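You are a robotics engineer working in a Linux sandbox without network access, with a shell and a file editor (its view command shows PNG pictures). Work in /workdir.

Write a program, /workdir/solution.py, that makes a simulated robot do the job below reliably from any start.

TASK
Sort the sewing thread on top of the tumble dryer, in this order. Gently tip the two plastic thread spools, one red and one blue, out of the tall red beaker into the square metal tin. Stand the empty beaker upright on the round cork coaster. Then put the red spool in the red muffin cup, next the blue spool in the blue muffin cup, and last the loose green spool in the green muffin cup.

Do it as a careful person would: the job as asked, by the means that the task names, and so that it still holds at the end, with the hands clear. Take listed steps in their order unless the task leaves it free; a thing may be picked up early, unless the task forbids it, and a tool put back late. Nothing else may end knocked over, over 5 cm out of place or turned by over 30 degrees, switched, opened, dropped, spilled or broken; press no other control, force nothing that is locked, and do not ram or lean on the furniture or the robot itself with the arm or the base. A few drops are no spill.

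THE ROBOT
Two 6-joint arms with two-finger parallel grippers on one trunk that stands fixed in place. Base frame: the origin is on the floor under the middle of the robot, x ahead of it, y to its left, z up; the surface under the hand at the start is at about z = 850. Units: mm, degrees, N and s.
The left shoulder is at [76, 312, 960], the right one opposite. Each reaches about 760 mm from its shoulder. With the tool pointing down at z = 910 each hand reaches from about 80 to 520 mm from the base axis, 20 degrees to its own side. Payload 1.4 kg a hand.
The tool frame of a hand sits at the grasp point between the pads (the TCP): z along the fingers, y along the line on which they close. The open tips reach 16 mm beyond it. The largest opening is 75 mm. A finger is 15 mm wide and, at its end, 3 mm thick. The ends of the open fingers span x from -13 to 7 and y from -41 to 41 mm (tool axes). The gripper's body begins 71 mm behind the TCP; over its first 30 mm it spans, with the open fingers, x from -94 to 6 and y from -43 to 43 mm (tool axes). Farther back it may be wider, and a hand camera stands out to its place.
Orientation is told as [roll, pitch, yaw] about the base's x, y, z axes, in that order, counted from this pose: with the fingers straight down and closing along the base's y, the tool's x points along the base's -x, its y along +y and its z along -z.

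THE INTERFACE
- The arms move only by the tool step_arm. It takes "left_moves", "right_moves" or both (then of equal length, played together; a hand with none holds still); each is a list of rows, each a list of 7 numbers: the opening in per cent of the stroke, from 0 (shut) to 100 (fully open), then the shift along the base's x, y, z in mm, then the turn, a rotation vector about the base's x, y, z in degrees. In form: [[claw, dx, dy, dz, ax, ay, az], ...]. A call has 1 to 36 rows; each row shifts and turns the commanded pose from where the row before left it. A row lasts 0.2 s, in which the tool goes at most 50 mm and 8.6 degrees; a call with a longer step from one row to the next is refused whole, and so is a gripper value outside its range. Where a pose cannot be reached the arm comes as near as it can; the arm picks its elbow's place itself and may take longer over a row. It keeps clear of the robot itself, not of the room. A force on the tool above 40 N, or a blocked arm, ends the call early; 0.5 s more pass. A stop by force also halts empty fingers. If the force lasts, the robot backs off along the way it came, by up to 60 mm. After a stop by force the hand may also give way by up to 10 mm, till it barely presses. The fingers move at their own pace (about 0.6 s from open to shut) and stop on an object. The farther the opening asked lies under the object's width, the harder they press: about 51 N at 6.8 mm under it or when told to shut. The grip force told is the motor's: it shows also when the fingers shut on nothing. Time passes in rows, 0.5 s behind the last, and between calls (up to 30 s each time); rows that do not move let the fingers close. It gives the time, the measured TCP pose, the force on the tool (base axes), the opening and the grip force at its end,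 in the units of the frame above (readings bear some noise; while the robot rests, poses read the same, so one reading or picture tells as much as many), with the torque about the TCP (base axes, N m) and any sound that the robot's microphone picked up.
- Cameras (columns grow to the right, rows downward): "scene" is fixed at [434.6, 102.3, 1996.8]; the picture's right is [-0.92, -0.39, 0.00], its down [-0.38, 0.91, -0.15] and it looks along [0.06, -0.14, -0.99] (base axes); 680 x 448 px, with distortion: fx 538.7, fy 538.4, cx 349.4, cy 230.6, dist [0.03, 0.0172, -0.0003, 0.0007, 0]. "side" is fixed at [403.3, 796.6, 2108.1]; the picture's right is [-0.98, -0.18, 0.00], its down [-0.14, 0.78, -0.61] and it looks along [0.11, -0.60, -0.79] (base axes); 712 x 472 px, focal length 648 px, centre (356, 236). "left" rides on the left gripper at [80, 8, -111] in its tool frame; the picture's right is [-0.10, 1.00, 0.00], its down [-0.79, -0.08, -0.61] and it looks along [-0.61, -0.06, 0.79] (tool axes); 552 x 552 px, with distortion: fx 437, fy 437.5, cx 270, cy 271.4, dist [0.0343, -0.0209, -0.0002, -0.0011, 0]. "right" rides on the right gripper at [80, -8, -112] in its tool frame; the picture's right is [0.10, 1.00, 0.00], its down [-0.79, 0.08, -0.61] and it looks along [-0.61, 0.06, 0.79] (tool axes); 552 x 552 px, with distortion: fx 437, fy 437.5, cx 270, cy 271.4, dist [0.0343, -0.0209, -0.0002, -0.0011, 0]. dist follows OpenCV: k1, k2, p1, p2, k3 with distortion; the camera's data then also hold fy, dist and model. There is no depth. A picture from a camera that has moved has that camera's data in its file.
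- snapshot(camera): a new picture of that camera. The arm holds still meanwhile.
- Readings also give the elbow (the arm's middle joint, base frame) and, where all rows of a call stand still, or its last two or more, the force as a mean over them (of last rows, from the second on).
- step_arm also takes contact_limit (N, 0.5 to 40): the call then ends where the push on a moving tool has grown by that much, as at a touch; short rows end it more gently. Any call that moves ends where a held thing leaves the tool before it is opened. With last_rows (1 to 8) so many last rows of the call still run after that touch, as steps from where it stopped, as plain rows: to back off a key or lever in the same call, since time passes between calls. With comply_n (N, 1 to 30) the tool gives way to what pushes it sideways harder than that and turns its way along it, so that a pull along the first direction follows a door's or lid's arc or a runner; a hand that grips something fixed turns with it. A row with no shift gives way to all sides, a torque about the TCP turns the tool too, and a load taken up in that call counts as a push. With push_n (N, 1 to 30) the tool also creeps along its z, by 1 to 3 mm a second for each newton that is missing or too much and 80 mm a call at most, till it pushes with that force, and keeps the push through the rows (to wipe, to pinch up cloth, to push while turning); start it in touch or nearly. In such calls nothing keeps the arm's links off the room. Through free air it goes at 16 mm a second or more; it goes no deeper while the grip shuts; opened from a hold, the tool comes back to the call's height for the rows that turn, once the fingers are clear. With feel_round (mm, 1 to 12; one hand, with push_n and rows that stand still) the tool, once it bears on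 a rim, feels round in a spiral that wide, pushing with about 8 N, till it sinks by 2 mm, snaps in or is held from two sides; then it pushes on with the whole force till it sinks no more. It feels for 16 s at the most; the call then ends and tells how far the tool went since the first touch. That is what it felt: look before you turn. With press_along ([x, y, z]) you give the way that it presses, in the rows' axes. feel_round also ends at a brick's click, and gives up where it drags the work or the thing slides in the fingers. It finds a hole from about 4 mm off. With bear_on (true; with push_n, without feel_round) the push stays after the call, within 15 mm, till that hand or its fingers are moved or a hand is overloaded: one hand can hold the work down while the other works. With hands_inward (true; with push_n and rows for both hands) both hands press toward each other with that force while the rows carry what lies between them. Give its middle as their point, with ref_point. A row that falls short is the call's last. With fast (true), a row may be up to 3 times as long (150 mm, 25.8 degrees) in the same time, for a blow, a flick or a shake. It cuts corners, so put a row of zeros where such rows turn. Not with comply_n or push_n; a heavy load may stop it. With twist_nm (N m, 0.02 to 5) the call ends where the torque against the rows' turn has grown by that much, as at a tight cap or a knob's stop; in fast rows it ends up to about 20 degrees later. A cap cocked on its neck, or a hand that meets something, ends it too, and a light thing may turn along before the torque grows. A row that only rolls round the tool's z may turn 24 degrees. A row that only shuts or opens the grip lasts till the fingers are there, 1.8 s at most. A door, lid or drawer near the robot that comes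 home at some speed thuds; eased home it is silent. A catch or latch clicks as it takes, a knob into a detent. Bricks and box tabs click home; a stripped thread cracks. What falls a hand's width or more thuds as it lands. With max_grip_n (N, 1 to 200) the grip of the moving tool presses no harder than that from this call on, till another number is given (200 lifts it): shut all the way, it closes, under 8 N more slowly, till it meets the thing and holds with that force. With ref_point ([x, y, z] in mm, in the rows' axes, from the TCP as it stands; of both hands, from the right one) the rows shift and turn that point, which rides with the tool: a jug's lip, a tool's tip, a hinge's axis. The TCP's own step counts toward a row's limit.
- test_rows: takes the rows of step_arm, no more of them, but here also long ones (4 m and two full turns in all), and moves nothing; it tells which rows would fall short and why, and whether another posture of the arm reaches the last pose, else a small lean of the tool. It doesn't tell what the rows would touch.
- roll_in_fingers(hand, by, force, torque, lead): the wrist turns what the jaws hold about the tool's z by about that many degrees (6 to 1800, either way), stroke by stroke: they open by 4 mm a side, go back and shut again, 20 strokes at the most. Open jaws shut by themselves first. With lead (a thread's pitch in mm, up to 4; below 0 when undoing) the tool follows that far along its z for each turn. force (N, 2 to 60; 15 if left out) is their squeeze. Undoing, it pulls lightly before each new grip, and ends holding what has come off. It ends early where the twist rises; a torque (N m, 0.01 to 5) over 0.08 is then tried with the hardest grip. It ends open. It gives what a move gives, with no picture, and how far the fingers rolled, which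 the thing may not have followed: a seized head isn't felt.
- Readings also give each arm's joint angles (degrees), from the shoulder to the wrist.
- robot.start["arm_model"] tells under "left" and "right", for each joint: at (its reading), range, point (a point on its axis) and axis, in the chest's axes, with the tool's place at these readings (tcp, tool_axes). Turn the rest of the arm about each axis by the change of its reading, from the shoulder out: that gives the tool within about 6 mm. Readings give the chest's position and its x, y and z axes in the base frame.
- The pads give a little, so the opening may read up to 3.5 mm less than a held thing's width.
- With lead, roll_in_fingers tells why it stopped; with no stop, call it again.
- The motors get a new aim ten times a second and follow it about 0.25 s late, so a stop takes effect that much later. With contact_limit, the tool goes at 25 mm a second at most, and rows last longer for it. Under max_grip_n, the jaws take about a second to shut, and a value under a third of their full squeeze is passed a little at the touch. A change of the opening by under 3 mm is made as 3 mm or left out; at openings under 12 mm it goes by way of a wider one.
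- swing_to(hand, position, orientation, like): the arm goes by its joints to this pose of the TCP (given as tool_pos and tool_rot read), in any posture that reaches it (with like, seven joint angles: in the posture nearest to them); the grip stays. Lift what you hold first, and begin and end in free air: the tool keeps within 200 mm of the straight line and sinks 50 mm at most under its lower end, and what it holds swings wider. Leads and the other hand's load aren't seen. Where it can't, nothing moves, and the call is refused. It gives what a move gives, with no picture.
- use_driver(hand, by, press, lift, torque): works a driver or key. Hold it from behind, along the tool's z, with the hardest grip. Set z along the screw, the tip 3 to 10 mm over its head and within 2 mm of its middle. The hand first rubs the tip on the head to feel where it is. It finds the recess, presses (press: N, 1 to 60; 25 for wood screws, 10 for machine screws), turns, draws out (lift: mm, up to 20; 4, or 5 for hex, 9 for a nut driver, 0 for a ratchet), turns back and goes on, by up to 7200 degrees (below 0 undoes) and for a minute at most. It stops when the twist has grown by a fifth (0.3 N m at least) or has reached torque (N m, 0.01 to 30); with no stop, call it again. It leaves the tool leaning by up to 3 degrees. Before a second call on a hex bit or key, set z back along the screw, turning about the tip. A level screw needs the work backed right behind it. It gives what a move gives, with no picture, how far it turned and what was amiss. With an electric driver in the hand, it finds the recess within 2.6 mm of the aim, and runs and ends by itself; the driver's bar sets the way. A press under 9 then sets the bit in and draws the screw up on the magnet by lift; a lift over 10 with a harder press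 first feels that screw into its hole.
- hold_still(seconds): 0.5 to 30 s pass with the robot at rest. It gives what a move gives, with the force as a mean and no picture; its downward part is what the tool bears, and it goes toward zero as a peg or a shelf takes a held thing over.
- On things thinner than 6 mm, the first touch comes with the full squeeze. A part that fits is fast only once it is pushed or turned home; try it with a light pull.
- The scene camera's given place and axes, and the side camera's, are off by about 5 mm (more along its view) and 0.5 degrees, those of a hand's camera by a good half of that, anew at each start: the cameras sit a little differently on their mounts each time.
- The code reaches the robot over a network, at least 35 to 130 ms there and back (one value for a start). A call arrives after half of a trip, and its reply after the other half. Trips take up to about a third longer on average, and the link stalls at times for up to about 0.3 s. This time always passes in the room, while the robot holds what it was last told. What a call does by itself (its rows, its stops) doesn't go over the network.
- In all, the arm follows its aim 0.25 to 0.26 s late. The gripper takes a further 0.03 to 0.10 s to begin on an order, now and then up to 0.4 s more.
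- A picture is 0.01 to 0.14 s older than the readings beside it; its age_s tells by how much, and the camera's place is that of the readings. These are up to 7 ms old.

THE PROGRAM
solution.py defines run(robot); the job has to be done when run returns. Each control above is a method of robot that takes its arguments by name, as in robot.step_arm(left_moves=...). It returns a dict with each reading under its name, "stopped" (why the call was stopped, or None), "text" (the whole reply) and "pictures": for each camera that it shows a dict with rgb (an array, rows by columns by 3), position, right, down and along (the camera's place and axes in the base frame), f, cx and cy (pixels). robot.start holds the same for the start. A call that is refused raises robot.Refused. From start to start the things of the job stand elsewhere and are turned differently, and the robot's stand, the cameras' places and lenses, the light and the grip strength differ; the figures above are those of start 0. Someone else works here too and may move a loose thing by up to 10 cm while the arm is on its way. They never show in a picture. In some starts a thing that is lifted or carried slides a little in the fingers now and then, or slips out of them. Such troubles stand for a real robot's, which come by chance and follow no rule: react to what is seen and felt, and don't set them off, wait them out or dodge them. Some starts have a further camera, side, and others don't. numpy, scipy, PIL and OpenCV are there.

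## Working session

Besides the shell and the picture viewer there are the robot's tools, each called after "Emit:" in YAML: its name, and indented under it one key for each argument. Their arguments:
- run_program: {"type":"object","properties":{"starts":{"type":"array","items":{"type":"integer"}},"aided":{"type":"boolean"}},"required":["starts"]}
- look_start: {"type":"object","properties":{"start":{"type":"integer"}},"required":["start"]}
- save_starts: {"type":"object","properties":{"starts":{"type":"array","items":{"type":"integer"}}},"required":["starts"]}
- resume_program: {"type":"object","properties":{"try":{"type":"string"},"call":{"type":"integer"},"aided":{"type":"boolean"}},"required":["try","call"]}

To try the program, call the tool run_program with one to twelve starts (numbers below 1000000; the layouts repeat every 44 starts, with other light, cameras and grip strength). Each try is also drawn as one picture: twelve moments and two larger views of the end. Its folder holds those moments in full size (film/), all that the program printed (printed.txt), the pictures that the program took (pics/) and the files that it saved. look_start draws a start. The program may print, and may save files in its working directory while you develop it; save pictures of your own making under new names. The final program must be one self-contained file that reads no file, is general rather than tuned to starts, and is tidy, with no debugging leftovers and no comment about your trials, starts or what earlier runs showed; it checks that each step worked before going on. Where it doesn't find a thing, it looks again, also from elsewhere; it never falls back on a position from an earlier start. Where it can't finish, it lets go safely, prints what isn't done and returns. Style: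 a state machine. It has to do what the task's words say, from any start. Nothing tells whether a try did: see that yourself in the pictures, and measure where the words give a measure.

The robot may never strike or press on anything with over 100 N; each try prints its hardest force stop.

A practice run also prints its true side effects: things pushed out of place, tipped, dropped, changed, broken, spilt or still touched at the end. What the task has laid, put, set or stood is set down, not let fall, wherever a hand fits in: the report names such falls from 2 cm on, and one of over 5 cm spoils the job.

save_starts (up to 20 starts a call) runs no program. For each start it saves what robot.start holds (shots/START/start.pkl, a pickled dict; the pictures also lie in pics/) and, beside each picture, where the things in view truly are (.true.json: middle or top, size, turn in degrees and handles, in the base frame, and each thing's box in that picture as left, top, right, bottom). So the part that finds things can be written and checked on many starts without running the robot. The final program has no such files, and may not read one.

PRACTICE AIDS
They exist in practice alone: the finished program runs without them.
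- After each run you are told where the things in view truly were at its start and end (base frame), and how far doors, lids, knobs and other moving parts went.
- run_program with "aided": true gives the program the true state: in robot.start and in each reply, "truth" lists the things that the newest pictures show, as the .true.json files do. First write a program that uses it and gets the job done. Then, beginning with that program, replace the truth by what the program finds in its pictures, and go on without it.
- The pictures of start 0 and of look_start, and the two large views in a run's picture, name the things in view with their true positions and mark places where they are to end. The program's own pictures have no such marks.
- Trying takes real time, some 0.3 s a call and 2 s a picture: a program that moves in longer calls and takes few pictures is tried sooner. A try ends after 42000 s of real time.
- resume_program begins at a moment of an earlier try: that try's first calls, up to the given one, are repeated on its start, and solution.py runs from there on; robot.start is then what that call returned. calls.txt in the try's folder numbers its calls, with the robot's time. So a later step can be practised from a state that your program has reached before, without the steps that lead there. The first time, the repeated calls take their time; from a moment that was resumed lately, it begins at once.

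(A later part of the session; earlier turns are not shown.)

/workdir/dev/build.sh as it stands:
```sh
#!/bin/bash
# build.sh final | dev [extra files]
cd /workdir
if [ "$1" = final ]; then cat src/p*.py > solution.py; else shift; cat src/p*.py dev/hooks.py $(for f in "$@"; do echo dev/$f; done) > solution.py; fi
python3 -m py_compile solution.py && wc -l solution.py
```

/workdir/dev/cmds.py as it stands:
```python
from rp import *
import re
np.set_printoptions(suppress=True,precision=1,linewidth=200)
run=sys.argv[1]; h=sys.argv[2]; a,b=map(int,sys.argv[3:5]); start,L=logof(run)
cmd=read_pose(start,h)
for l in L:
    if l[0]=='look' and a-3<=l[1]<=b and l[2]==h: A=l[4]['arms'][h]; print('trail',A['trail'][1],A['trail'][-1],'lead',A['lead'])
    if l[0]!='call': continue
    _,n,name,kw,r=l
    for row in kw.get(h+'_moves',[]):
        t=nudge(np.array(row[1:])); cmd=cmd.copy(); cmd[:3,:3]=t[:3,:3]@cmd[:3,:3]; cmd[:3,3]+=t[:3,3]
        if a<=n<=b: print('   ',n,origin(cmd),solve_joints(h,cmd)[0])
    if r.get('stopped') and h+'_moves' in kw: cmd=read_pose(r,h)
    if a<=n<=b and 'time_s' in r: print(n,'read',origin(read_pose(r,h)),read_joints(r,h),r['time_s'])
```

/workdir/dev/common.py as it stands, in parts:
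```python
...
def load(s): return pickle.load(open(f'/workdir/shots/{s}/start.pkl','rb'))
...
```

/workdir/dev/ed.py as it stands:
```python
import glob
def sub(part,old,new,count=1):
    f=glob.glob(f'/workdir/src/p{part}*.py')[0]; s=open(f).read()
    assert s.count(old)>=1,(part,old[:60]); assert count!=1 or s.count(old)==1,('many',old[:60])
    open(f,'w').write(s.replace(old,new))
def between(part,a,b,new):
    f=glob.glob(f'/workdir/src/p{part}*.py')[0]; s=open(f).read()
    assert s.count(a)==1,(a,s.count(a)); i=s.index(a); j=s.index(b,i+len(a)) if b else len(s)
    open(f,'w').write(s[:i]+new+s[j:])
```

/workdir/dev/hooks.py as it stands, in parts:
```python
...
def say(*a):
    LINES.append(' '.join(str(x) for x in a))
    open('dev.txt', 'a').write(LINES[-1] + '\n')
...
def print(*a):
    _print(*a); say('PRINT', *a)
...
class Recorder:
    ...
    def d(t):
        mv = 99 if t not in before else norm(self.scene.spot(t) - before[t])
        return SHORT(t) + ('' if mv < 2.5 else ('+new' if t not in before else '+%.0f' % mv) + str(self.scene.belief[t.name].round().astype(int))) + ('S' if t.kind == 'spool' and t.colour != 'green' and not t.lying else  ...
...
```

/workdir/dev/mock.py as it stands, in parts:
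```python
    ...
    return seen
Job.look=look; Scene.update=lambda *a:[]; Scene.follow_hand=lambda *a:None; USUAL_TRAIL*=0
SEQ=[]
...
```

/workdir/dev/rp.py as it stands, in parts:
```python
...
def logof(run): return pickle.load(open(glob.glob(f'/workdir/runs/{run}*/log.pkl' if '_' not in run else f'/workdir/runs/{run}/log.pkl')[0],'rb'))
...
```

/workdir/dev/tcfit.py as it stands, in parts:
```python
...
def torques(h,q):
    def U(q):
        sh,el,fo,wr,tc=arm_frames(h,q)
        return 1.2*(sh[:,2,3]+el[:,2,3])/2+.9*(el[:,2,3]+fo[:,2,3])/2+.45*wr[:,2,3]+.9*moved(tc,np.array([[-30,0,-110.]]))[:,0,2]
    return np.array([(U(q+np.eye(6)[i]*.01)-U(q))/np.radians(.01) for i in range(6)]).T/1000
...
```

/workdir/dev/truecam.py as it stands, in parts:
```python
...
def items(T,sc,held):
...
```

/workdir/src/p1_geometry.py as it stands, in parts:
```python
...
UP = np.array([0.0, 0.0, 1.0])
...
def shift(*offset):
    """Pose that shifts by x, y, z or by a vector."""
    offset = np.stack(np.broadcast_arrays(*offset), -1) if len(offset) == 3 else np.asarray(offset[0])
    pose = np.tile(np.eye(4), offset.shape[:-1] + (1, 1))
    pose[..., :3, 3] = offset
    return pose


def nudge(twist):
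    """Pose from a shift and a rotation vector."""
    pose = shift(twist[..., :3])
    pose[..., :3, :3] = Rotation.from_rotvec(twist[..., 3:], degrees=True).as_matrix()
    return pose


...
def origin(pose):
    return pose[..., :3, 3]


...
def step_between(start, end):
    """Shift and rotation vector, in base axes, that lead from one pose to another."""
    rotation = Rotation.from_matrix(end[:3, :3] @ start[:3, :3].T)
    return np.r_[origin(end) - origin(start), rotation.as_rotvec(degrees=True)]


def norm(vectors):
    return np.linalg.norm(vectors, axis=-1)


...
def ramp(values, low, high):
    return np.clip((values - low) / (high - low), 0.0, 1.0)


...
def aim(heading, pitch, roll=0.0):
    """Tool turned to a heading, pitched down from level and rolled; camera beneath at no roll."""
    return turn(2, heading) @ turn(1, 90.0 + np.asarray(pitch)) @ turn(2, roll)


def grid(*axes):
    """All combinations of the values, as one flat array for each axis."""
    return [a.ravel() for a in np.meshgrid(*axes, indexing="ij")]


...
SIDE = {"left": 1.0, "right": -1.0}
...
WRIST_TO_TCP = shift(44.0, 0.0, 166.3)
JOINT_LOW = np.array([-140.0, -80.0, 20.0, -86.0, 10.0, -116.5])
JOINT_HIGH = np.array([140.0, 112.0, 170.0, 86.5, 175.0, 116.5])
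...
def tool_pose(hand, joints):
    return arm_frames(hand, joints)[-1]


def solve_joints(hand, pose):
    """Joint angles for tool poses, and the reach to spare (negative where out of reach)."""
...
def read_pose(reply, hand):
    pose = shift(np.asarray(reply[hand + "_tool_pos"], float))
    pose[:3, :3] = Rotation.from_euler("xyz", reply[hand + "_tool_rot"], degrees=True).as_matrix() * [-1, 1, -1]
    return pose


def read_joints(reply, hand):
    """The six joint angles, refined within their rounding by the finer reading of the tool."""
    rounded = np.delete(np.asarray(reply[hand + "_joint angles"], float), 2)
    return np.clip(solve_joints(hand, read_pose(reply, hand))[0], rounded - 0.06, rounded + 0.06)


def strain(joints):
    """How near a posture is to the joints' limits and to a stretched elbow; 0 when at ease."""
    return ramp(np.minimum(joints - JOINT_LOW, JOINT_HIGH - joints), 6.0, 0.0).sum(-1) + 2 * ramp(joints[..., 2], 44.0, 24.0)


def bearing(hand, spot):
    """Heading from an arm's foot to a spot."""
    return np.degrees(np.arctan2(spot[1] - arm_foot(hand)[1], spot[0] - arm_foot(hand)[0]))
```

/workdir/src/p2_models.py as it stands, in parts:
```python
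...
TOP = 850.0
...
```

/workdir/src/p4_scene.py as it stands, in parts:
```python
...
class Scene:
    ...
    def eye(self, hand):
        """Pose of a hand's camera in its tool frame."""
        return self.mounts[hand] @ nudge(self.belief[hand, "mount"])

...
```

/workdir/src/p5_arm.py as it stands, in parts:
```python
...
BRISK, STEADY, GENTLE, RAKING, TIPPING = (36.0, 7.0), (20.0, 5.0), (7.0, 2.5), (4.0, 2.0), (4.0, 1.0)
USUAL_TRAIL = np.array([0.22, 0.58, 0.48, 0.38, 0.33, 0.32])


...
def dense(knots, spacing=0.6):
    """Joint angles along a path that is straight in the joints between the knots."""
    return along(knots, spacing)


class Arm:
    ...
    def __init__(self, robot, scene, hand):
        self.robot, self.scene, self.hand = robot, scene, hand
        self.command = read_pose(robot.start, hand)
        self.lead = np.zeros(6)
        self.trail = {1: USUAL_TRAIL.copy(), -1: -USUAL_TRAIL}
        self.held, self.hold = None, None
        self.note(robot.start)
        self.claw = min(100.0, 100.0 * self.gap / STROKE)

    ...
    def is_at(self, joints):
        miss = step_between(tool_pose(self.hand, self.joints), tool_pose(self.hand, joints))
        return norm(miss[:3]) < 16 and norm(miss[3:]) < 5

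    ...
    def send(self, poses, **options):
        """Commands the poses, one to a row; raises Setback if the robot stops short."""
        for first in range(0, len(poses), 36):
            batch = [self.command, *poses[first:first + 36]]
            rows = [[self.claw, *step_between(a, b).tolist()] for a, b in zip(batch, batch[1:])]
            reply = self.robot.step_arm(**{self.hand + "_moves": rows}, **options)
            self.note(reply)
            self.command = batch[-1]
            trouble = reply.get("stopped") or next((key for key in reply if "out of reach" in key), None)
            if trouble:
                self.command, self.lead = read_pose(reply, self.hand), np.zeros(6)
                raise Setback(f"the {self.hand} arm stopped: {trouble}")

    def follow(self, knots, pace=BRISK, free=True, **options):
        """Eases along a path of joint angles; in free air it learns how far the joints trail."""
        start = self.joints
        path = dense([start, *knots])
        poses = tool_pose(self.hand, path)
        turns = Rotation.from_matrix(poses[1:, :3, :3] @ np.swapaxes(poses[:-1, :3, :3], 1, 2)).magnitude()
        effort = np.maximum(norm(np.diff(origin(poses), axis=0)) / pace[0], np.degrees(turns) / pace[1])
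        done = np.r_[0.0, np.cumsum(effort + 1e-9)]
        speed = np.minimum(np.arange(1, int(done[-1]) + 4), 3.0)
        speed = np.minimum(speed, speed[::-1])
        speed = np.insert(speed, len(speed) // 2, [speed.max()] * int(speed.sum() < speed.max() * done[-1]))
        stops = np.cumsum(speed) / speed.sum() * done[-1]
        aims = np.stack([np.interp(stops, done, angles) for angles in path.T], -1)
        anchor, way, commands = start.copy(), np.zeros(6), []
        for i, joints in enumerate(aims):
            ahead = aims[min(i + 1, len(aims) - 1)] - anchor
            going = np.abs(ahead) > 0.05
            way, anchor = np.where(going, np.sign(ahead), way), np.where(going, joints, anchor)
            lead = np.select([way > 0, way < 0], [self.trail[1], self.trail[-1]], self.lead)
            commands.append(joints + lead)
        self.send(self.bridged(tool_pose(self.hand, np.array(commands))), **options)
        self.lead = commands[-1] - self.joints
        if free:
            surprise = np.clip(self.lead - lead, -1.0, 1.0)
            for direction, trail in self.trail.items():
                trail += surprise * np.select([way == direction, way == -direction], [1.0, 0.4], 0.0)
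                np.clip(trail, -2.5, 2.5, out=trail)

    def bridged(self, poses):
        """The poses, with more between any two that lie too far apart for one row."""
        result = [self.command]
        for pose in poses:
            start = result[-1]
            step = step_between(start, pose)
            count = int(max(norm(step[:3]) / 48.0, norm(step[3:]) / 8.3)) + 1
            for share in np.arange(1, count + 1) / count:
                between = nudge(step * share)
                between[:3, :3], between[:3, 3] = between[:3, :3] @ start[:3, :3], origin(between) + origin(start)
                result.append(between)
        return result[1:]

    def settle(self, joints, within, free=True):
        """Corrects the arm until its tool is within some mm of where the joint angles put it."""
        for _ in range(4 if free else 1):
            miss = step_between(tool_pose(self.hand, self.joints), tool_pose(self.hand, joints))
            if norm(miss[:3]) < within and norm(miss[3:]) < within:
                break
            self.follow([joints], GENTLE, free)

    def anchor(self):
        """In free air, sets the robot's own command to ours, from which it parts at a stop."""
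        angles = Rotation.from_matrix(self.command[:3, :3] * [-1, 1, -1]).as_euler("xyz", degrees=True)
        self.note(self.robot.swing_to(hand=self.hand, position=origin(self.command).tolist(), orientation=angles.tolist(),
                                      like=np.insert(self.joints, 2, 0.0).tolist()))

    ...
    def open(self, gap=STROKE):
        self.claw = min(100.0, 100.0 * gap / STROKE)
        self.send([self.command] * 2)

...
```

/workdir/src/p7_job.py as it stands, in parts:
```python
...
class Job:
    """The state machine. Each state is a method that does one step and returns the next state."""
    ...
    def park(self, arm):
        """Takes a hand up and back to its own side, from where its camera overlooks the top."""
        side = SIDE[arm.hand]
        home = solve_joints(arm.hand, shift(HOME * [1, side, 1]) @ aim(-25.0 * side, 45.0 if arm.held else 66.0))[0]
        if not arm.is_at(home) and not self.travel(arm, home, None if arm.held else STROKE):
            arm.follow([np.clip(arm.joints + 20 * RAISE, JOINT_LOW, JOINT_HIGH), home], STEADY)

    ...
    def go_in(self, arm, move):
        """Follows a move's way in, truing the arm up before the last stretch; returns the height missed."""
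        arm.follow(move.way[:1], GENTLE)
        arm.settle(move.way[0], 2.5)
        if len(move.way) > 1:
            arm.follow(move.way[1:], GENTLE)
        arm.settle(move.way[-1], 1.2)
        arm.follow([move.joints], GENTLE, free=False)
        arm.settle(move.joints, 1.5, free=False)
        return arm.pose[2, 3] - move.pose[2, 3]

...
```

```bash
cd /workdir/dev; python3 cmds.py 010_start16 right 73 78;  python3 cmds.py 010_start6 right 140 146
```

```text
    73 [480.   60.7 919.2] [ 35.6  61.4  27.7  70.3  62.2 -47.7]
    73 [479.3  61.5 915.4] [ 35.7  60.4  30.3  68.4  62.2 -47.6]
    73 [477.9  62.4 909.8] [ 35.9  59.1  34.2  65.8  62.3 -47.4]
    73 [476.1  62.8 904.3] [ 36.   57.8  38.   63.2  62.3 -47.2]
    73 [474.7  63.  900.7] [ 36.1  57.   40.4  61.6  62.4 -47.1]
    73 [473.9  63.  898.9] [ 36.2  56.6  41.5  60.8  62.4 -47. ]
73 read [472.6  61.8 891. ] [ 36.1  57.3  41.8  60.8  62.  -47.4] 120.6
    74 [472.1  61.6 889. ] [ 36.2  57.3  42.2  60.5  62.4 -47. ]
    74 [472.5  61.9 890.1] [ 36.2  57.4  41.9  60.7  62.4 -46.8]
    74 [472.6  62.  890.7] [ 36.2  57.4  41.7  60.8  62.5 -46.8]
74 read [472.9  61.  891.3] [ 36.   57.4  41.5  61.1  62.1 -47.1] 121.8
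    75 [473.4  61.7 891.2] [ 36.1  57.4  41.5  60.9  62.5 -46.8]
    75 [473.5  62.3 892.2] [ 36.2  57.5  41.3  60.9  62.5 -46.8]
    75 [473.6  62.7 892.7] [ 36.2  57.5  41.1  61.   62.5 -46.8]
75 read [474.   62.4 892. ] [ 36.1  57.4  41.5  60.7  62.3 -47.1] 123.0
    76 [472.6  63.6 893.3] [ 36.2  57.5  41.   61.1  62.  -46.8]
    76 [472.3  63.6 894. ] [ 36.2  57.6  40.7  61.4  61.9 -46.8]
    76 [472.1  63.6 894.3] [ 36.2  57.6  40.6  61.5  61.9 -46.8]
76 read [473.1  61.7 894. ] [ 36.1  57.5  40.9  61.6  62.2 -47.1] 124.2
    77 [472.7  64.5 893.9] [ 36.2  57.7  40.5  61.3  61.9 -46.7]
    77 [474.2  64.4 889.9] [ 36.3  57.9  41.   60.6  62.6 -46.6]
    77 [474.4  66.5 884.6] [ 36.5  58.2  41.6  59.5  62.6 -46.4]
    77 [474.5  68.5 879.4] [ 36.7  58.5  42.3  58.4  62.7 -46.2]
    77 [474.5  69.8 875.8] [ 36.8  58.7  42.7  57.7  62.7 -46.1]
    77 [474.6  70.5 874.1] [ 36.8  58.8  43.   57.3  62.7 -46.1]
77 read [475.9  70.1 884.2] [ 36.7  57.8  42.7  57.7  62.5 -46.3] 125.9
    78 [475.   72.9 884.3] [ 36.8  58.1  42.3  57.7  62.1 -46.4]
    78 [474.7  72.2 880.4] [ 36.8  58.4  42.5  57.6  62.1 -46.4]
    78 [474.   72.  876.5] [ 36.8  58.6  42.8  57.4  62.  -46.5]
    78 [473.6  71.9 874.6] [ 36.8  58.8  43.   57.3  62.  -46.5]
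78 read [474.7  69.3 878.7] [ 36.6  58.5  42.5  58.   62.3 -46.5] 127.3
    140 [535.  -18.3 936.1] [ 32.2  50.4  44.5  56.5 100.8  22.4]
    140 [534.5 -18.8 932.3] [ 32.2  49.9  46.3  55.2 100.8  22.3]
    140 [535.5 -23.  926.7] [ 31.8  49.1  49.   53.2 100.8  22.2]
    140 [534.3 -24.1 921.2] [ 31.7  48.4  51.7  51.3 100.8  22.1]
    140 [532.9 -25.3 915.7] [ 31.7  47.6  54.3  49.4 100.9  22. ]
    140 [531.9 -26.2 912.1] [ 31.7  47.1  56.   48.2 100.9  22. ]
    140 [531.3 -26.6 910.3] [ 31.7  46.9  56.8  47.6 100.9  21.9]
140 read [528.3 -25.3 902.6] [ 31.9  47.5  57.2  47.6 100.6  22.3] 256.5
    141 [527.4 -28.4 894.8] [ 31.7  48.2  57.5  47.7 100.9  22.5]
    141 [525.2 -25.4 894.3] [ 32.1  48.4  57.1  48.1 100.9  22.5]
    141 [525.  -25.4 894. ] [ 32.1  48.5  57.   48.3 100.9  22.5]
141 read [525.1 -24.4 899.6] [ 32.2  47.5  57.7  47.7 100.7  22.6] 257.8
    142 [525.1 -26.7 893.2] [ 31.8  48.6  56.9  48.5 100.2  22.1]
    142 [526.2 -27.1 894.2] [ 31.7  48.8  56.3  48.8 100.2  22. ]
    142 [526.7 -27.3 894.6] [ 31.7  48.9  56.   49.  100.2  21.9]
142 read [525.5 -26.1 899.5] [ 31.9  48.   56.7  48.6 100.2  22.3] 259.0
    143 [527.8 -26.  895.6] [ 31.9  48.9  55.9  48.7 100.7  22.3]
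    143 [528.6 -25.6 896.6] [ 31.9  48.9  55.8  48.6 100.9  22.4]
    143 [529.  -25.4 897.2] [ 32.   48.9  55.7  48.6 101.   22.4]
143 read [527.7 -24.8 897.4] [ 32.   48.2  56.8  47.8 100.8  22.4] 260.2
    144 [529.5 -23.7 908.1] [ 32.   47.7  55.6  48.7 100.6  22.4]
    144 [529.9 -25.3 910. ] [ 31.8  47.5  55.5  48.9 100.5  22.4]
    144 [529.7 -25.4 910.9] [ 31.8  47.5  55.4  49.1 100.5  22.4]
144 read [527.2 -26.  901.7] [ 31.9  48.   56.2  48.8 100.6  22.4] 261.5
    145 [527.8 -26.5 895.7] [ 31.8  49.   55.7  49.  100.5  22.4]
    145 [527.9 -26.3 892. ] [ 31.8  49.   56.5  48.1 100.5  22.4]
    145 [527.5 -25.3 886.5] [ 31.9  49.1  57.7  46.8 100.5  22.4]
    145 [527.4 -25.1 880.9] [ 31.9  49.1  58.8  45.5 100.5  22.4]
    145 [527.3 -25.  877.2] [ 31.9  49.1  59.6  44.7 100.5  22.4]
    145 [527.3 -25.  875.4] [ 31.9  49.2  60.   44.3 100.5  22.4]
145 read [528.7 -25.  883.8] [ 31.9  48.5  59.5  44.8 100.5  22.4] 263.4
    146 [530.4 -24.8 892.1] [ 31.9  47.9  59.   45.1 100.8  22.4]
    146 [529.8 -24.9 890. ] [ 31.9  47.7  59.7  44.6 100.9  22.4]
    146 [529.5 -24.9 889. ] [ 31.9  47.7  60.   44.3 100.9  22.4]
146 read [528.7 -23.9 886. ] [ 32.   48.5  59.   45.2 100.5  22.5] 264.6
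```

```bash
cd /workdir/dev; cat > traildata.py <<'E'
from rp import *
out=[]
for run in sorted(r.split('/')[-1] for r in glob.glob('/workdir/runs/0*') if r.split('/')[-1]>=sys.argv[1]):
    start,L=logof(run); cmd={h:read_pose(start,h) for h in SIDE}; q={h:read_joints(start,h) for h in SIDE}; sync={h:True for h in SIDE}
    for l in L:
        if l[0]!='call' or l[2]=='snapshot': continue
        _,n,name,kw,r=l
        for h in SIDE:
            if name=='swing_to' and kw['hand']==h: sync[h]=True
            rows=kw.get(h+'_moves'); 
            if not rows: q[h]=read_joints(r,h); continue
            Q=[solve_joints(h,cmd[h])[0]]
            for row in rows:
                t=nudge(np.array(row[1:])); c=cmd[h].copy(); c[:3,:3]=t[:3,:3]@c[:3,:3]; c[:3,3]+=t[:3,3]; cmd[h]=c; Q.append(solve_joints(h,c)[0])
            if r.get('stopped') or any('out of reach' in k for k in r): cmd[h]=read_pose(r,h); sync[h]=False
            q1=read_joints(r,h)
            if sync[h]: out.append(dict(run=run,n=n,h=h,Q=np.array(Q),q0=q[h],q1=q1,z=origin(read_pose(r,h))[2],claw=rows[0][0]))
            q[h]=q1
pickle.dump(out,open('cache/trail.pkl','wb')); print(len(out))
E
python3 traildata.py 008; python3 - <<'E'
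from lib import *
np.set_printoptions(suppress=True,precision=2,linewidth=200)
D=pickle.load(open('cache/trail.pkl','rb'))
D=[d for d in D if len(d['Q'])>3 and d['z']>890 and min(d['q1'][2],d['q0'][2])>35 and d['claw']>0]
for j in range(6):
    print('J',j+1)
    for lo,hi in((0.02,.06),(.06,.15),(.15,.3),(.3,.6),(.6,1.2),(1.2,9)):
        o=[]
        for s in(1,-1):
            v=np.array([d['Q'][-1,j]-d['q1'][j] for d in D if lo<s*(d['Q'][-1,j]-d['Q'][-2,j])<=hi and s*(d['Q'][-2,j]-d['Q'][-3,j])>0])
            o.append('n%4d med %5.2f iqr %.2f'%(len(v),np.median(v),np.subtract(*np.percentile(v,[84,16]))/2) if len(v)>4 else ' '*25)
        print('   last step',lo,hi,*o,sep='\t')
E
```

```text
2531
J 1
   last step	0.02	0.06	n  84 med  0.13 iqr 0.11	n 106 med -0.17 iqr 0.10
   last step	0.06	0.15	n  30 med  0.24 iqr 0.09	n  63 med -0.22 iqr 0.08
   last step	0.15	0.3	n  30 med  0.23 iqr 0.11	n  66 med -0.26 iqr 0.16
   last step	0.3	0.6	n  36 med  0.20 iqr 0.13	n  34 med -0.24 iqr 0.23
   last step	0.6	1.2	n 142 med  0.23 iqr 0.14	n  69 med -0.34 iqr 0.22
   last step	1.2	9	n 114 med  0.22 iqr 0.24	n 160 med -0.23 iqr 0.34
J 2
   last step	0.02	0.06	n  99 med  0.57 iqr 0.27	n  60 med -0.59 iqr 0.37
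   last step	0.06	0.15	n 100 med  0.73 iqr 0.34	n  70 med -0.79 iqr 0.30
   last step	0.15	0.3	n  81 med  0.62 iqr 0.37	n  54 med -0.74 iqr 0.33
   last step	0.3	0.6	n  52 med  0.73 iqr 0.27	n  36 med -0.76 iqr 0.39
   last step	0.6	1.2	n 144 med  0.63 iqr 0.40	n  80 med -0.30 iqr 0.42
   last step	1.2	9	n 171 med  0.67 iqr 0.37	n 249 med -0.38 iqr 0.25
J 3
   last step	0.02	0.06	n  48 med  0.24 iqr 0.46	n  34 med -0.31 iqr 0.46
   last step	0.06	0.15	n  69 med  0.29 iqr 0.37	n  73 med -0.40 iqr 0.46
   last step	0.15	0.3	n  69 med  0.23 iqr 0.47	n  56 med -0.37 iqr 0.47
   last step	0.3	0.6	n  92 med  0.40 iqr 0.40	n 106 med -0.56 iqr 0.44
   last step	0.6	1.2	n 129 med  0.28 iqr 0.35	n 159 med -0.43 iqr 0.55
   last step	1.2	9	n 213 med  0.41 iqr 0.32	n 187 med -0.55 iqr 0.59
J 4
   last step	0.02	0.06	n  52 med  0.25 iqr 0.26	n  50 med -0.04 iqr 0.35
   last step	0.06	0.15	n 104 med  0.25 iqr 0.37	n  82 med -0.20 iqr 0.40
   last step	0.15	0.3	n 114 med  0.26 iqr 0.48	n 112 med -0.21 iqr 0.42
   last step	0.3	0.6	n 122 med  0.36 iqr 0.32	n 197 med -0.33 iqr 0.37
   last step	0.6	1.2	n 112 med  0.36 iqr 0.32	n  92 med -0.30 iqr 0.34
   last step	1.2	9	n 108 med  0.33 iqr 0.27	n  86 med -0.40 iqr 0.32
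J 5
   last step	0.02	0.06	n 107 med  0.20 iqr 0.21	n 113 med -0.22 iqr 0.18
   last step	0.06	0.15	n  71 med  0.30 iqr 0.18	n 114 med -0.34 iqr 0.20
   last step	0.15	0.3	n  70 med  0.25 iqr 0.16	n  49 med -0.42 iqr 0.19
   last step	0.3	0.6	n  79 med  0.37 iqr 0.16	n  59 med -0.32 iqr 0.20
   last step	0.6	1.2	n 116 med  0.32 iqr 0.13	n 155 med -0.41 iqr 0.17
   last step	1.2	9	n  16 med  0.31 iqr 0.19	n  33 med -0.41 iqr 0.18
J 6
   last step	0.02	0.06	n  93 med  0.18 iqr 0.19	n 135 med -0.27 iqr 0.18
   last step	0.06	0.15	n  75 med  0.25 iqr 0.17	n 108 med -0.21 iqr 0.21
   last step	0.15	0.3	n  65 med  0.21 iqr 0.21	n  44 med -0.30 iqr 0.19
   last step	0.3	0.6	n  57 med  0.22 iqr 0.30	n  74 med -0.21 iqr 0.39
   last step	0.6	1.2	n  52 med  0.28 iqr 0.21	n  53 med -0.24 iqr 0.33
   last step	1.2	9	n  99 med  0.27 iqr 0.19	n 145 med -0.36 iqr 0.27
```

```bash
cd /workdir/dev; cat > trailfit.py <<'E'
from lib import *
from tcfit import torques
np.set_printoptions(suppress=True,precision=2,linewidth=200)
D=pickle.load(open('cache/trail.pkl','rb'))
D=[d for d in D if len(d['Q'])>3 and d['z']>890 and min(d['q1'][2],d['q0'][2])>35 and d['claw']>0]
for d in D:
    Q=d['Q']; d['tau']=torques(d['h'],d['q1'][None])[0]; d['y']=Q[-1]-d['q1']; d['s']=np.sign(Q[-1]-Q[-2]); d['v']=np.abs(Q[-1]-Q[-2])
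    mono=(np.sign(np.diff(Q[1:],axis=0))==d['s']).all(0); d['ok']=mono&(d['s']*(d['q1']-d['q0'])>.25)
    d['fast']=norm(origin(tool_pose(d['h'],Q[-1])-tool_pose(d['h'],Q[-2])))
G={}
for d in D: G.setdefault((d['run'],d['h']),[]).append(d)
if __name__=='__main__':
  for j in range(6):
    res={k:[] for k in range(4)}; P=[]; F=[]
    for key,g in G.items():
        g=[d for d in g if d['ok'][j]]
        if len(g)<25: continue
        y=np.array([d['y'][j] for d in g]); s=np.array([d['s'][j] for d in g]); t=np.array([d['tau'][j] for d in g]); F+=[d['fast'] for d in g]
        for k,X in enumerate([np.c_[s],np.c_[s,s*0+1],np.c_[s,s*0+1,t],np.c_[s,s*0+1,t,s*abs(t)]]):
            b=np.linalg.lstsq(X,y,rcond=None)[0]; res[k]+=list((y-X@b)*np.sqrt(len(y)/(len(y)-X.shape[1])))
            if k==1: P.append(b)
    F=np.array(F)
    print('J',j+1,len(F),[round(np.percentile(np.abs(res[k]),68),2) for k in res],'slow',np.percentile(np.abs(res[2])[F<3],68).round(2),'fast',np.percentile(np.abs(res[2])[F>3],68).round(2),'fric',np.array(P)[:,0],'bias',np.array(P)[:,1])
E
python3 trailfit.py
```

```text
J 1 571 [np.float64(0.21), np.float64(0.21), np.float64(0.21), np.float64(0.22)] slow 0.11 fast 0.23 fric [0.17 0.27 0.23 0.24 0.21] bias [ 0.02  0.03 -0.04 -0.08 -0.01]
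J 2 728 [np.float64(0.37), np.float64(0.35), np.float64(0.33), np.float64(0.32)] slow 0.41 fast 0.3 fric [0.83 0.6  0.53 0.38 0.57 0.73 0.56 0.62] bias [ 0.04  0.21 -0.27  0.09  0.16  0.15  0.14  0.01]
J 3 839 [np.float64(0.49), np.float64(0.48), np.float64(0.48), np.float64(0.48)] slow 0.55 fast 0.46 fric [0.35 0.38 0.33 0.39 0.15 0.47 0.41 0.31 0.53 0.36] bias [ 0.26  0.03 -0.02 -0.29  0.28 -0.07 -0.17 -0.28 -0.08  0.01]
J 4 861 [np.float64(0.37), np.float64(0.37), np.float64(0.38), np.float64(0.38)] slow 0.42 fast 0.36 fric [0.23 0.28 0.12 0.32 0.27 0.31 0.27 0.21 0.2  0.22 0.25] bias [ 0.29 -0.18  0.33  0.1  -0.27 -0.04  0.04  0.1  -0.02  0.09  0.01]
J 5 630 [np.float64(0.2), np.float64(0.19), np.float64(0.19), np.float64(0.18)] slow 0.2 fast 0.18 fric [0.2  0.21 0.32 0.29 0.26 0.32] bias [ 0.09 -0.02 -0.02 -0.05 -0.07 -0.07]
J 6 604 [np.float64(0.25), np.float64(0.25), np.float64(0.24), np.float64(0.24)] slow 0.2 fast 0.26 fric [0.25 0.19 0.2  0.32 0.25] bias [-0.03  0.05  0.04 -0.09 -0.04]
```

```bash
cd /workdir/dev; python3 - <<'E'
from trailfit import *
f=np.array([.22,.62,.38,.28,.3,.25])
for j in (1,2,3,4):
    P=[]
    for key,g in G.items():
        g=[d for d in g if d['ok'][j]]
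        for i,a in enumerate(g):
            for b in g[i+1:]: P.append((abs(a['q1'][j]-b['q1'][j]),a['y'][j]-a['s'][j]*f[j],b['y'][j]-b['s'][j]*f[j],a['s'][j]*b['s'][j],b['n']-a['n'],norm(a['q1']-b['q1'])))
    P=np.array(P); print('J',j+1)
    for nm,sel in(('same dir, soon',(P[:,3]>0)&(P[:,4]<12)),('opp dir, soon',(P[:,3]<0)&(P[:,4]<12)),('same dir, late',(P[:,3]>0)&(P[:,4]>25)),('same late other posture',(P[:,3]>0)&(P[:,4]>25)&(P[:,5]>25)),('opp dir, late',(P[:,3]<0)&(P[:,4]>25))):
        o=[]
        for lo,hi in zip([0,.5,1,1.5,2,3,4,6,8,12,16,24],[.5,1,1.5,2,3,4,6,8,12,16,24,40]):
            m=sel&(P[:,0]>=lo)&(P[:,0]<hi); o.append('%5.2f'%np.corrcoef(P[m,1].clip(-1,1),P[m,2].clip(-1,1))[0,1] if m.sum()>15 else '  -  ')
        print('  %-24s'%nm,*o)
E
```

```text
J 2
  same dir, soon            0.52  0.35 -0.09  0.15  0.35  0.30  0.30  0.12  0.19  0.06  0.09 -0.12
  opp dir, soon            -0.29  0.14 -0.22 -0.19 -0.34  0.29  0.00 -0.33 -0.49 -0.15  0.20 -0.02
  same dir, late            0.51  0.31 -0.01  0.02  0.19  0.37  0.29  0.11  0.10 -0.01  0.04 -0.04
  same late other posture   0.35  0.25  0.21  0.06  0.15  0.36  0.22  0.15  0.09 -0.00  0.04 -0.04
  opp dir, late            -0.44 -0.55 -0.54 -0.27  0.06 -0.14 -0.33 -0.64 -0.38 -0.28 -0.04 -0.07
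J 3
  same dir, soon            0.55  0.45  0.18 -0.08 -0.03  0.22  0.25  0.04  0.20  0.16  0.03  0.09
  opp dir, soon             0.25  0.34  0.37  0.26 -0.34  0.29  0.18  0.31  0.21  0.09  0.09  0.08
  same dir, late            0.24  0.09 -0.09 -0.11 -0.15  0.11 -0.01  0.07  0.03  0.05  0.03 -0.05
  same late other posture   0.07  0.08  0.11  0.10  0.01  0.17 -0.03  0.06  0.03  0.05  0.03 -0.05
  opp dir, late             0.15  0.02  0.00 -0.05 -0.00  0.01  0.06  0.08 -0.05  0.03  0.00 -0.02
J 4
  same dir, soon            0.41  0.27 -0.15  0.07  0.21  0.01  0.10  0.18 -0.03 -0.10 -0.00 -0.12
  opp dir, soon             0.25  0.15  0.01  0.04  0.09  0.09  0.08  0.21 -0.02 -0.06  0.07  0.03
  same dir, late            0.23 -0.01 -0.19 -0.29  0.00  0.06  0.02  0.03  0.00 -0.08  0.00  0.01
  same late other posture   0.09  0.07 -0.08 -0.22 -0.03  0.07  0.01  0.02  0.00 -0.09  0.02  0.01
  opp dir, late             0.19  0.02 -0.16 -0.14  0.05  0.04 -0.04  0.10 -0.03 -0.06  0.01  0.04
J 5
  same dir, soon            0.32  0.07  0.19 -0.16  0.22  0.00  0.08  0.13  0.33  0.04 -0.13  0.10
  opp dir, soon             0.36  0.07 -0.01 -0.53 -0.11  0.24  0.01 -0.09  0.10 -0.31  0.07  0.06
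  same dir, late            0.26 -0.21 -0.20 -0.28 -0.12 -0.02 -0.02 -0.04 -0.05  0.01  0.00 -0.06
  same late other posture   0.11  0.14 -0.05 -0.28 -0.04  0.00 -0.02 -0.05 -0.05 -0.02  0.01 -0.06
  opp dir, late             0.28 -0.12 -0.29 -0.59 -0.21  0.02 -0.01  0.03 -0.04  0.06 -0.01 -0.02
```

```bash
cd /workdir/dev; python3 - <<'E'
from ed import *
sub(1,'JOINT_LOW = np.array([-140.0, -80.0, 20.0,','JOINT_LOW = np.array([-140.0, -80.0, 29.0,')
sub(1,'''    return ramp(np.minimum(joints - JOINT_LOW, JOINT_HIGH - joints), 6.0, 0.0).sum(-1) + 2 * ramp(joints[..., 2], 44.0, 24.0)''',
'''    limits = ramp(np.minimum(joints - JOINT_LOW, JOINT_HIGH - joints), 6.0, 0.0)
    return limits.sum(-1) + 1.5 * ramp(joints[..., 2], 48.0, 30.0)''')
sub(5,'''USUAL_TRAIL = np.array([0.22, 0.58, 0.48, 0.38, 0.33, 0.32])
''','''# Friction makes each joint trail its command by about this much.
TRAIL = np.array([0.2, 0.64, 0.38, 0.28, 0.3, 0.25])
JOINT_CHOICES = np.array(grid(*[[0.0, 1.0]] * 6)).T
''')
sub(5,'''        self.lead = np.zeros(6)
        self.trail = {1: USUAL_TRAIL.copy(), -1: -USUAL_TRAIL}
''','''        self.lead, self.way = np.zeros(6), np.zeros(6)
''')
sub(5,'''self.command, self.lead = read_pose(reply, self.hand), np.zeros(6)''','''self.command, self.lead, self.way = read_pose(reply, self.hand), np.zeros(6), np.zeros(6)''')
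between(5,'''    def follow(self, knots''','''    def bridged(''','''    def follow(self, knots, pace=BRISK, **options):
        """Eases along a path of joint angles."""
        start = self.joints
        path = dense([start, *knots])
        poses = tool_pose(self.hand, path)
        turns = Rotation.from_matrix(poses[1:, :3, :3] @ np.swapaxes(poses[:-1, :3, :3], 1, 2)).magnitude()
        turns = np.maximum(np.degrees(turns), np.abs(np.diff(path[:, 2])) * (0.6 + ramp(path[1:, 2], 55.0, 30.0)))
        done = np.r_[0.0, np.cumsum(np.maximum(norm(np.diff(origin(poses), axis=0)) / pace[0], turns / pace[1]) + 1e-9)]
        speed = np.minimum(np.arange(1, int(done[-1]) + 4), 3.0)
        speed = np.minimum(speed, speed[::-1])
        speed = np.insert(speed, len(speed) // 2, [speed.max()] * int(speed.sum() < speed.max() * done[-1]))
        stops = np.cumsum(speed) / speed.sum() * done[-1]
        aims = np.stack([np.interp(stops, done, angles) for angles in path.T], -1)
        commands = self.led(aims)
        self.send(self.bridged(tool_pose(self.hand, commands)), **options)
        self.lead = commands[-1] - self.joints

    def led(self, aims):
        """Commands for a series of joint angles: a joint that goes on a little keeps the lead it has."""
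        anchor, lead, commands = self.joints, self.lead, []
        for joints, upcoming in zip(aims, [*aims[1:], aims[-1]]):
            going = np.abs(upcoming - anchor) > 0.04
            way = np.where(going, np.sign(upcoming - anchor), self.way)
            kept = (way == self.way) * np.exp(-np.abs(joints - anchor) ** 2) * np.where(lead * way > TRAIL, 1.0, 0.7)
            lead = np.where(going, way * TRAIL + kept * (lead - way * TRAIL), lead)
            self.way, anchor = way, np.where(going, joints, anchor)
            commands.append(joints + lead)
        return np.array(commands)

''')
between(5,'''    def settle(self''','''    def anchor(''','''    def settle(self, joints, within, tries=3):
        """Corrects the tool towards the pose of the joint angles, sparing joints that would have to turn back."""
        weights = np.array([1.0, 1.0, 1.0, 1.3, 1.3, 1.3])
        for _ in range(tries):
            here = tool_pose(self.hand, self.joints)
            miss = weights * step_between(here, tool_pose(self.hand, joints))
            slopes = weights * [step_between(here, pose) for pose in tool_pose(self.hand, self.joints + np.eye(6))]
            used = JOINT_CHOICES[..., None] * slopes
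            steps = np.linalg.solve(used @ np.swapaxes(used, 1, 2) + 0.5 * np.eye(6), used @ miss[:, None])[..., 0]
            doubt = np.where(steps * self.way < 0, 0.35, np.minimum(0.05 + 0.3 * np.abs(steps), 0.35)) * JOINT_CHOICES
            step = steps[np.argmin(norm(steps @ slopes - miss) ** 2 + doubt**2 @ norm(slopes) ** 2)]
            if norm(miss[:3]) < within and norm(miss[3:]) < 2.0 or not step.any():
                break
            self.follow([self.joints + step], GENTLE)

''')
import re,glob
f=glob.glob('/workdir/src/p7*.py')[0]; s=open(f).read(); s=s.replace(', free=False)',')'); open(f,'w').write(s)
between(7,'''        arm.follow(move.way[:1], GENTLE)
        arm.settle(move.way[0], 2.5)''','''        return arm.pose[2, 3]''','''        arm.follow(move.way, GENTLE) if arm.is_at(move.way[0]) else None
        arm.follow([move.joints], GENTLE)
''')
between(7,'''        arm.follow(move.way, GENTLE) if arm''','''        return arm.pose[2, 3]''','''        for joints, within in zip([*move.way, move.joints], [5.0, 2.0, 1.5][-len(move.way) - 1:]):
            arm.follow([joints], GENTLE)
            arm.settle(joints, within)
''')
E
sed -i 's/USUAL_TRAIL\*=0/TRAIL*=0/' mock.py
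cat > settletest.py <<'E'
def trial(self):
    rng=np.random.default_rng(1); arm=self.right
    for h,a in self.arms.items():
        pose = read_pose(self.robot.start, h); rises = np.linspace(0.0, max(TOP + 150.0 - pose[2, 3], 0.0), 6)[1:]
        a.follow(solve_joints(h, shift(rises[:, None] * UP) @ pose)[0], STEADY); self.park(a)
    k=0
    while k<12:
        p=np.array([rng.uniform(430,600),rng.uniform(-300,20),950.]); P=shift(p)@aim(bearing('right',p)+rng.uniform(-40,40),rng.uniform(42,70))
        q,ok=self.scene.joints('right',shift(np.outer([48,22,0],UP))@P)
        if not ok.all(): continue
        k+=1; arm.follow([q[0]]); o=[]
        for j,w in zip(q,(5.,2.,1.5)):
            n=self.robot.n; arm.follow([j],GENTLE); e=lambda: step_between(tool_pose('right',j),tool_pose('right',arm.joints)); E=[norm(e()[:3])]
            for _ in range(3):
                m=self.robot.n; arm.settle(j,w,1)
                if self.robot.n==m: break
                E.append(norm(e()[:3]))
            o.append(np.array(E))
        say('J3 %.0f/%.0f'%(q[0,2],q[2,2]),*o,e())
    self.park(arm)
Job.run=trial
E
./build.sh dev settletest.py
```

```text
1990 solution.py
```

Emit:
run_program:
  starts: [6,16]
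  aided: true

```text
start 6: the program ran to its end; ended at 150 s after 94 calls; force stops 0; side effects: none; picture: runs/012_start6/film.png
truly, at the start (base frame, mm): plastic beaker middle [729.0, 228.0, 915.0], turned -140.0 degrees; square cake tin middle [584.0, 7.0, 875.0], turned -167.0 degrees; coaster middle [497.0, 223.0, 852.0], turned 48.0 degrees; thread spool middle [739.0, 237.0, 875.0], turned -146.0 degrees; silicone muffin cup middle [511.0, -174.0, 866.0], turned 5.0 degrees; thread spool middle [719.0, 220.0, 878.0], turned -145.0 degrees; silicone muffin cup middle [629.0, -190.0, 866.0], turned 0.0 degrees; thread spool middle [498.0, -308.0, 870.0], turned 91.0 degrees; silicone muffin cup middle [797.0, -273.0, 866.0], turned 140.0 degrees; tumble dryer start button middle [394.0, -275.0, 760.0], slid to -0.0 (shut 0.0, open 2.0); tumble dryer power button middle [394.0, -170.0, 760.0], slid to -0.0 (shut 0.0, open 2.0); washing machine soap drawer middle [497.0, -454.0, 770.0], slid to 0.0 (shut 0.0, open 200.0); tumble dryer water tank middle [468.0, 168.0, 768.0], slid to 0.0 (shut 0.0, open 200.0); tumble dryer program dial middle [386.0, -15.0, 776.0], turned to -0.0 degrees (shut 0.0, open 315.0); gym towel middle [640.0, -510.0, 856.0], its own corners [[852.0, -587.0, 853.0], [852.0, -580.0, 859.0], [431.0, -580.0, 859.0], [431.0, -584.0, 853.0]], 52% lying open; linen napkin middle [571.0, 521.0, 914.0], its own corners [[413.0, 344.0, 916.0], [736.0, 365.0, 915.0], [722.0, 687.0, 917.0], [399.0, 667.0, 915.0]], 100% lying open
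truly, at the end (base frame, mm): plastic beaker middle [729.0, 228.0, 915.0], turned -140.0 degrees; square cake tin middle [584.0, 7.0, 875.0], turned -167.0 degrees; coaster middle [497.0, 223.0, 852.0], turned 48.0 degrees; thread spool middle [739.0, 237.0, 875.0], turned -146.0 degrees; silicone muffin cup middle [511.0, -174.0, 866.0], turned 5.0 degrees; thread spool middle [719.0, 220.0, 878.0], turned -145.0 degrees; silicone muffin cup middle [629.0, -190.0, 866.0], turned 0.0 degrees; thread spool middle [498.0, -308.0, 870.0], turned 91.0 degrees; silicone muffin cup middle [797.0, -273.0, 866.0], turned 140.0 degrees; tumble dryer start button middle [394.0, -275.0, 760.0], slid to -0.0 (shut 0.0, open 2.0); tumble dryer power button middle [394.0, -170.0, 760.0], slid to -0.0 (shut 0.0, open 2.0); tumble dryer water tank middle [468.0, 168.0, 768.0], slid to 0.0 (shut 0.0, open 200.0); washing machine soap drawer middle [497.0, -454.0, 770.0], slid to 0.0 (shut 0.0, open 200.0); linen napkin middle [571.0, 521.0, 914.0], its own corners [[413.0, 344.0, 916.0], [736.0, 365.0, 915.0], [722.0, 687.0, 917.0], [399.0, 667.0, 915.0]], 100% lying open; tumble dryer program dial middle [386.0, -15.0, 776.0], turned to -0.0 degrees (shut 0.0, open 315.0); washing machine program dial middle [406.0, -635.0, 776.0], turned to -0.0 degrees (shut 0.0, open 315.0)
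truly, parts that move: tumble dryer start button slides from 0 (shut) to 2 (open) mm: -0 at the start, -0 to -0 on the way, -0 at the end; tumble dryer power button slides from 0 (shut) to 2 (open) mm: -0 at the start, -0 to -0 on the way, -0 at the end; washing machine soap drawer slides from 0 (shut) to 200 (open) mm: 0 at the start, 0 to 0 on the way, 0 at the end; tumble dryer water tank slides from 0 (shut) to 200 (open) mm: 0 at the start, 0 to 0 on the way, 0 at the end; tumble dryer program dial turns from 0 (shut) to 315 (open) degrees: -0 at the start, -0 to -0 on the way, -0 at the end; washing machine program dial turns from 0 (shut) to 315 (open) degrees: -0 at the start, -0 to -0 on the way, -0 at the end
calls 94 robot time 150.3 real 395 cpu 1

start 16: the program ran to its end; ended at 130 s after 83 calls; force stops 0; side effects: none; picture: runs/012_start16/film.png
truly, at the start (base frame, mm): plastic beaker middle [623.0, 284.0, 915.0], turned 84.0 degrees; square cake tin middle [504.0, 96.0, 875.0], turned 88.0 degrees; coaster middle [463.0, 300.0, 852.0], turned 45.0 degrees; thread spool middle [622.0, 271.0, 875.0], turned 92.0 degrees; silicone muffin cup middle [472.0, -95.0, 866.0], turned 152.0 degrees; thread spool middle [625.0, 298.0, 877.0], turned 91.0 degrees; silicone muffin cup middle [573.0, -72.0, 866.0], turned -86.0 degrees; thread spool middle [439.0, -203.0, 870.0], turned -90.0 degrees; silicone muffin cup middle [787.0, -124.0, 866.0], turned -30.0 degrees; tumble dryer water tank middle [368.0, 268.0, 768.0], slid to 0.0 (shut 0.0, open 200.0); washing machine soap drawer middle [397.0, -354.0, 770.0], slid to 0.0 (shut 0.0, open 200.0); gym towel middle [540.0, -410.0, 856.0], its own corners [[752.0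, -487.0, 853.0], [752.0, -480.0, 859.0], [331.0, -480.0, 859.0], [331.0, -484.0, 853.0]], 52% lying open; tumble dryer program dial middle [286.0, 85.0, 776.0], turned to -0.0 degrees (shut 0.0, open 315.0); washing machine program dial middle [306.0, -535.0, 776.0], turned to -0.0 degrees (shut 0.0, open 315.0); linen napkin middle [471.0, 621.0, 914.0], its own corners [[313.0, 444.0, 916.0], [636.0, 465.0, 915.0], [622.0, 787.0, 917.0], [299.0, 767.0, 915.0]], 100% lying open; laundry pod middle [398.0, -651.0, 859.0], turned 60.0 degrees
truly, at the end (base frame, mm): plastic beaker middle [623.0, 284.0, 915.0], turned 84.0 degrees; square cake tin middle [504.0, 96.0, 875.0], turned 88.0 degrees; coaster middle [463.0, 300.0, 852.0], turned 45.0 degrees; thread spool middle [622.0, 271.0, 875.0], turned 92.0 degrees; silicone muffin cup middle [472.0, -95.0, 866.0], turned 152.0 degrees; thread spool middle [625.0, 298.0, 877.0], turned 91.0 degrees; silicone muffin cup middle [573.0, -72.0, 866.0], turned -86.0 degrees; thread spool middle [439.0, -203.0, 870.0], turned -90.0 degrees; silicone muffin cup middle [787.0, -124.0, 866.0], turned -30.0 degrees; tumble dryer water tank middle [368.0, 268.0, 768.0], slid to 0.0 (shut 0.0, open 200.0); washing machine soap drawer middle [397.0, -354.0, 770.0], slid to 0.0 (shut 0.0, open 200.0); gym towel middle [540.0, -410.0, 856.0], its own corners [[752.0, -487.0, 853.0], [752.0, -480.0, 859.0], [331.0, -480.0, 859.0], [331.0, -484.0, 853.0]], 52% lying open; tumble dryer program dial middle [286.0, 85.0, 776.0], turned to -0.0 degrees (shut 0.0, open 315.0); washing machine program dial middle [306.0, -535.0, 776.0], turned to -0.0 degrees (shut 0.0, open 315.0); tumble dryer power button middle [294.0, -70.0, 760.0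], slid to -0.0 (shut 0.0, open 2.0); linen napkin middle [471.0, 621.0, 914.0], its own corners [[313.0, 444.0, 916.0], [636.0, 465.0, 915.0], [622.0, 787.0, 917.0], [299.0, 767.0, 915.0]], 100% lying open
truly, parts that move: tumble dryer water tank slides from 0 (shut) to 200 (open) mm: 0 at the start, 0 to 0 on the way, 0 at the end; washing machine soap drawer slides from 0 (shut) to 200 (open) mm: 0 at the start, 0 to 0 on the way, 0 at the end; tumble dryer program dial turns from 0 (shut) to 315 (open) degrees: -0 at the start, -0 to -0 on the way, -0 at the end; washing machine program dial turns from 0 (shut) to 315 (open) degrees: -0 at the start, -0 to -0 on the way, -0 at the end; tumble dryer power button slides from 0 (shut) to 2 (open) mm: -0 at the start, -0 to -0 on the way, -0 at the end
calls 83 robot time 130.2 real 348 cpu 1
```

```bash
cd /workdir; cat runs/012_start*/dev.txt
```

```text
J3 85/95 [1.7] [2.7 1.2] [1.6 1.8 1.8 2.1] [ 0.4 -0.5 -2.   0.2  0.3 -0.1]
J3 75/86 [0.2] [0.7] [1.3] [-0.8  0.6 -0.8  0.1  0.3 -0.2]
J3 69/80 [0.6] [2.5 1.3] [0.9] [-0.3  0.4  0.8 -0.2 -0.1  0.1]
J3 100/109 [2.1] [1.8] [3.2 3.1 1. ] [ 0.4  0.8  0.4  0.4 -0.3 -0.2]
J3 36/54 [0.6] [3.2 2.1 1.1] [4.2 1.5] [-1.  -0.4  1.   0.2  0.1  0.1]
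J3 84/94 [1.5] [1.1] [1.6 2.9 2.8 2.8] [ 0.7  1.6 -2.2  0.4 -0.   0.6]
J3 110/119 [1.8] [3.1 3.5 2.8 1.3] [2.2 4.2 1.2] [ 0.9  0.5 -0.6  0.4 -0.1 -0.1]
J3 58/70 [1.7] [3.  1.1] [5.4 2.  1.9 1.8] [-0.6 -0.9  1.4 -0.1 -0.2 -0.2]
J3 59/72 [2.7] [3.3 0.9] [2.1 0.8] [ 0.2 -0.7 -0.4 -0.4 -0.4  0.1]
J3 89/98 [1.7] [2.3 2.2 2.4] [1.3] [ 0.9  0.1 -0.9 -0.2  0.2  0.1]
J3 84/94 [2.4] [2.3 1.6] [2.  2.2 2.8 2.4] [ 0.8 -0.5 -2.2  0.4  0.2  0.1]
J3 40/58 [3.4] [1.9] [0.8] [-0.1  0.8 -0.1  0.   0.1  0.1]
calls 83 robot time 130.2 real 348 cpu 1
J3 85/95 [1.2] [1.] [1.2] [-0.  -1.2 -0.1  0.1  0.4 -0.3]
J3 75/86 [1.1] [1.6] [1.8 1.2] [-0.8 -0.4 -0.8 -0.3  0.2 -0.2]
J3 69/80 [2.5] [1.2] [2.4 2.6 3.8 2.7] [ 0.8 -1.9 -1.7 -0.2  0.2 -0.3]
J3 100/109 [1.1] [2.  4.2 1.9] [1.9 4.2 1.1] [ 1.1  0.3 -0.3  0.1 -0.3  0.1]
J3 36/54 [0.6] [5.3 1.6] [3.2 1.8 3.6 3.8] [ 1.5  0.9  3.4  1.  -0.9  0.2]
J3 84/94 [1.] [2.1 1.8] [1.9 3.1 2.  2.2] [ 0.7  0.9 -1.9  0.3  0.   0.2]
J3 110/119 [4.9] [3.7 2.4 3.  0.9] [1.6 1.9 3.2 2. ] [ 1.1  1.1  1.2  0.6 -0.6 -0. ]
J3 58/70 [1.3] [4.1 1.3] [2.3 1.8 3.3 3.3] [ 0.4  0.7 -3.2  0.4 -0.3  0.4]
J3 59/72 [1.4] [2.8 2. ] [1.] [-0.6 -0.2  0.8 -0.1 -0.2  0. ]
J3 89/98 [2.2] [0.4] [2.  1.9 3.1 3.2] [ 1.   0.6 -3.   0.1 -0.2  0.2]
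J3 84/94 [1.1] [2.7 2.7 2.1 2.3] [1.7 3.1 1.4] [ 0.8  1.   0.4  0.  -0.6  0.6]
J3 40/58 [5.4 4.1] [3.7 2.3 1.4] [3.9 2.3 1.9 5.5] [-3.6 -0.5 -4.1 -0.3 -0.1 -0.2]
calls 94 robot time 150.3 real 395 cpu 1
```

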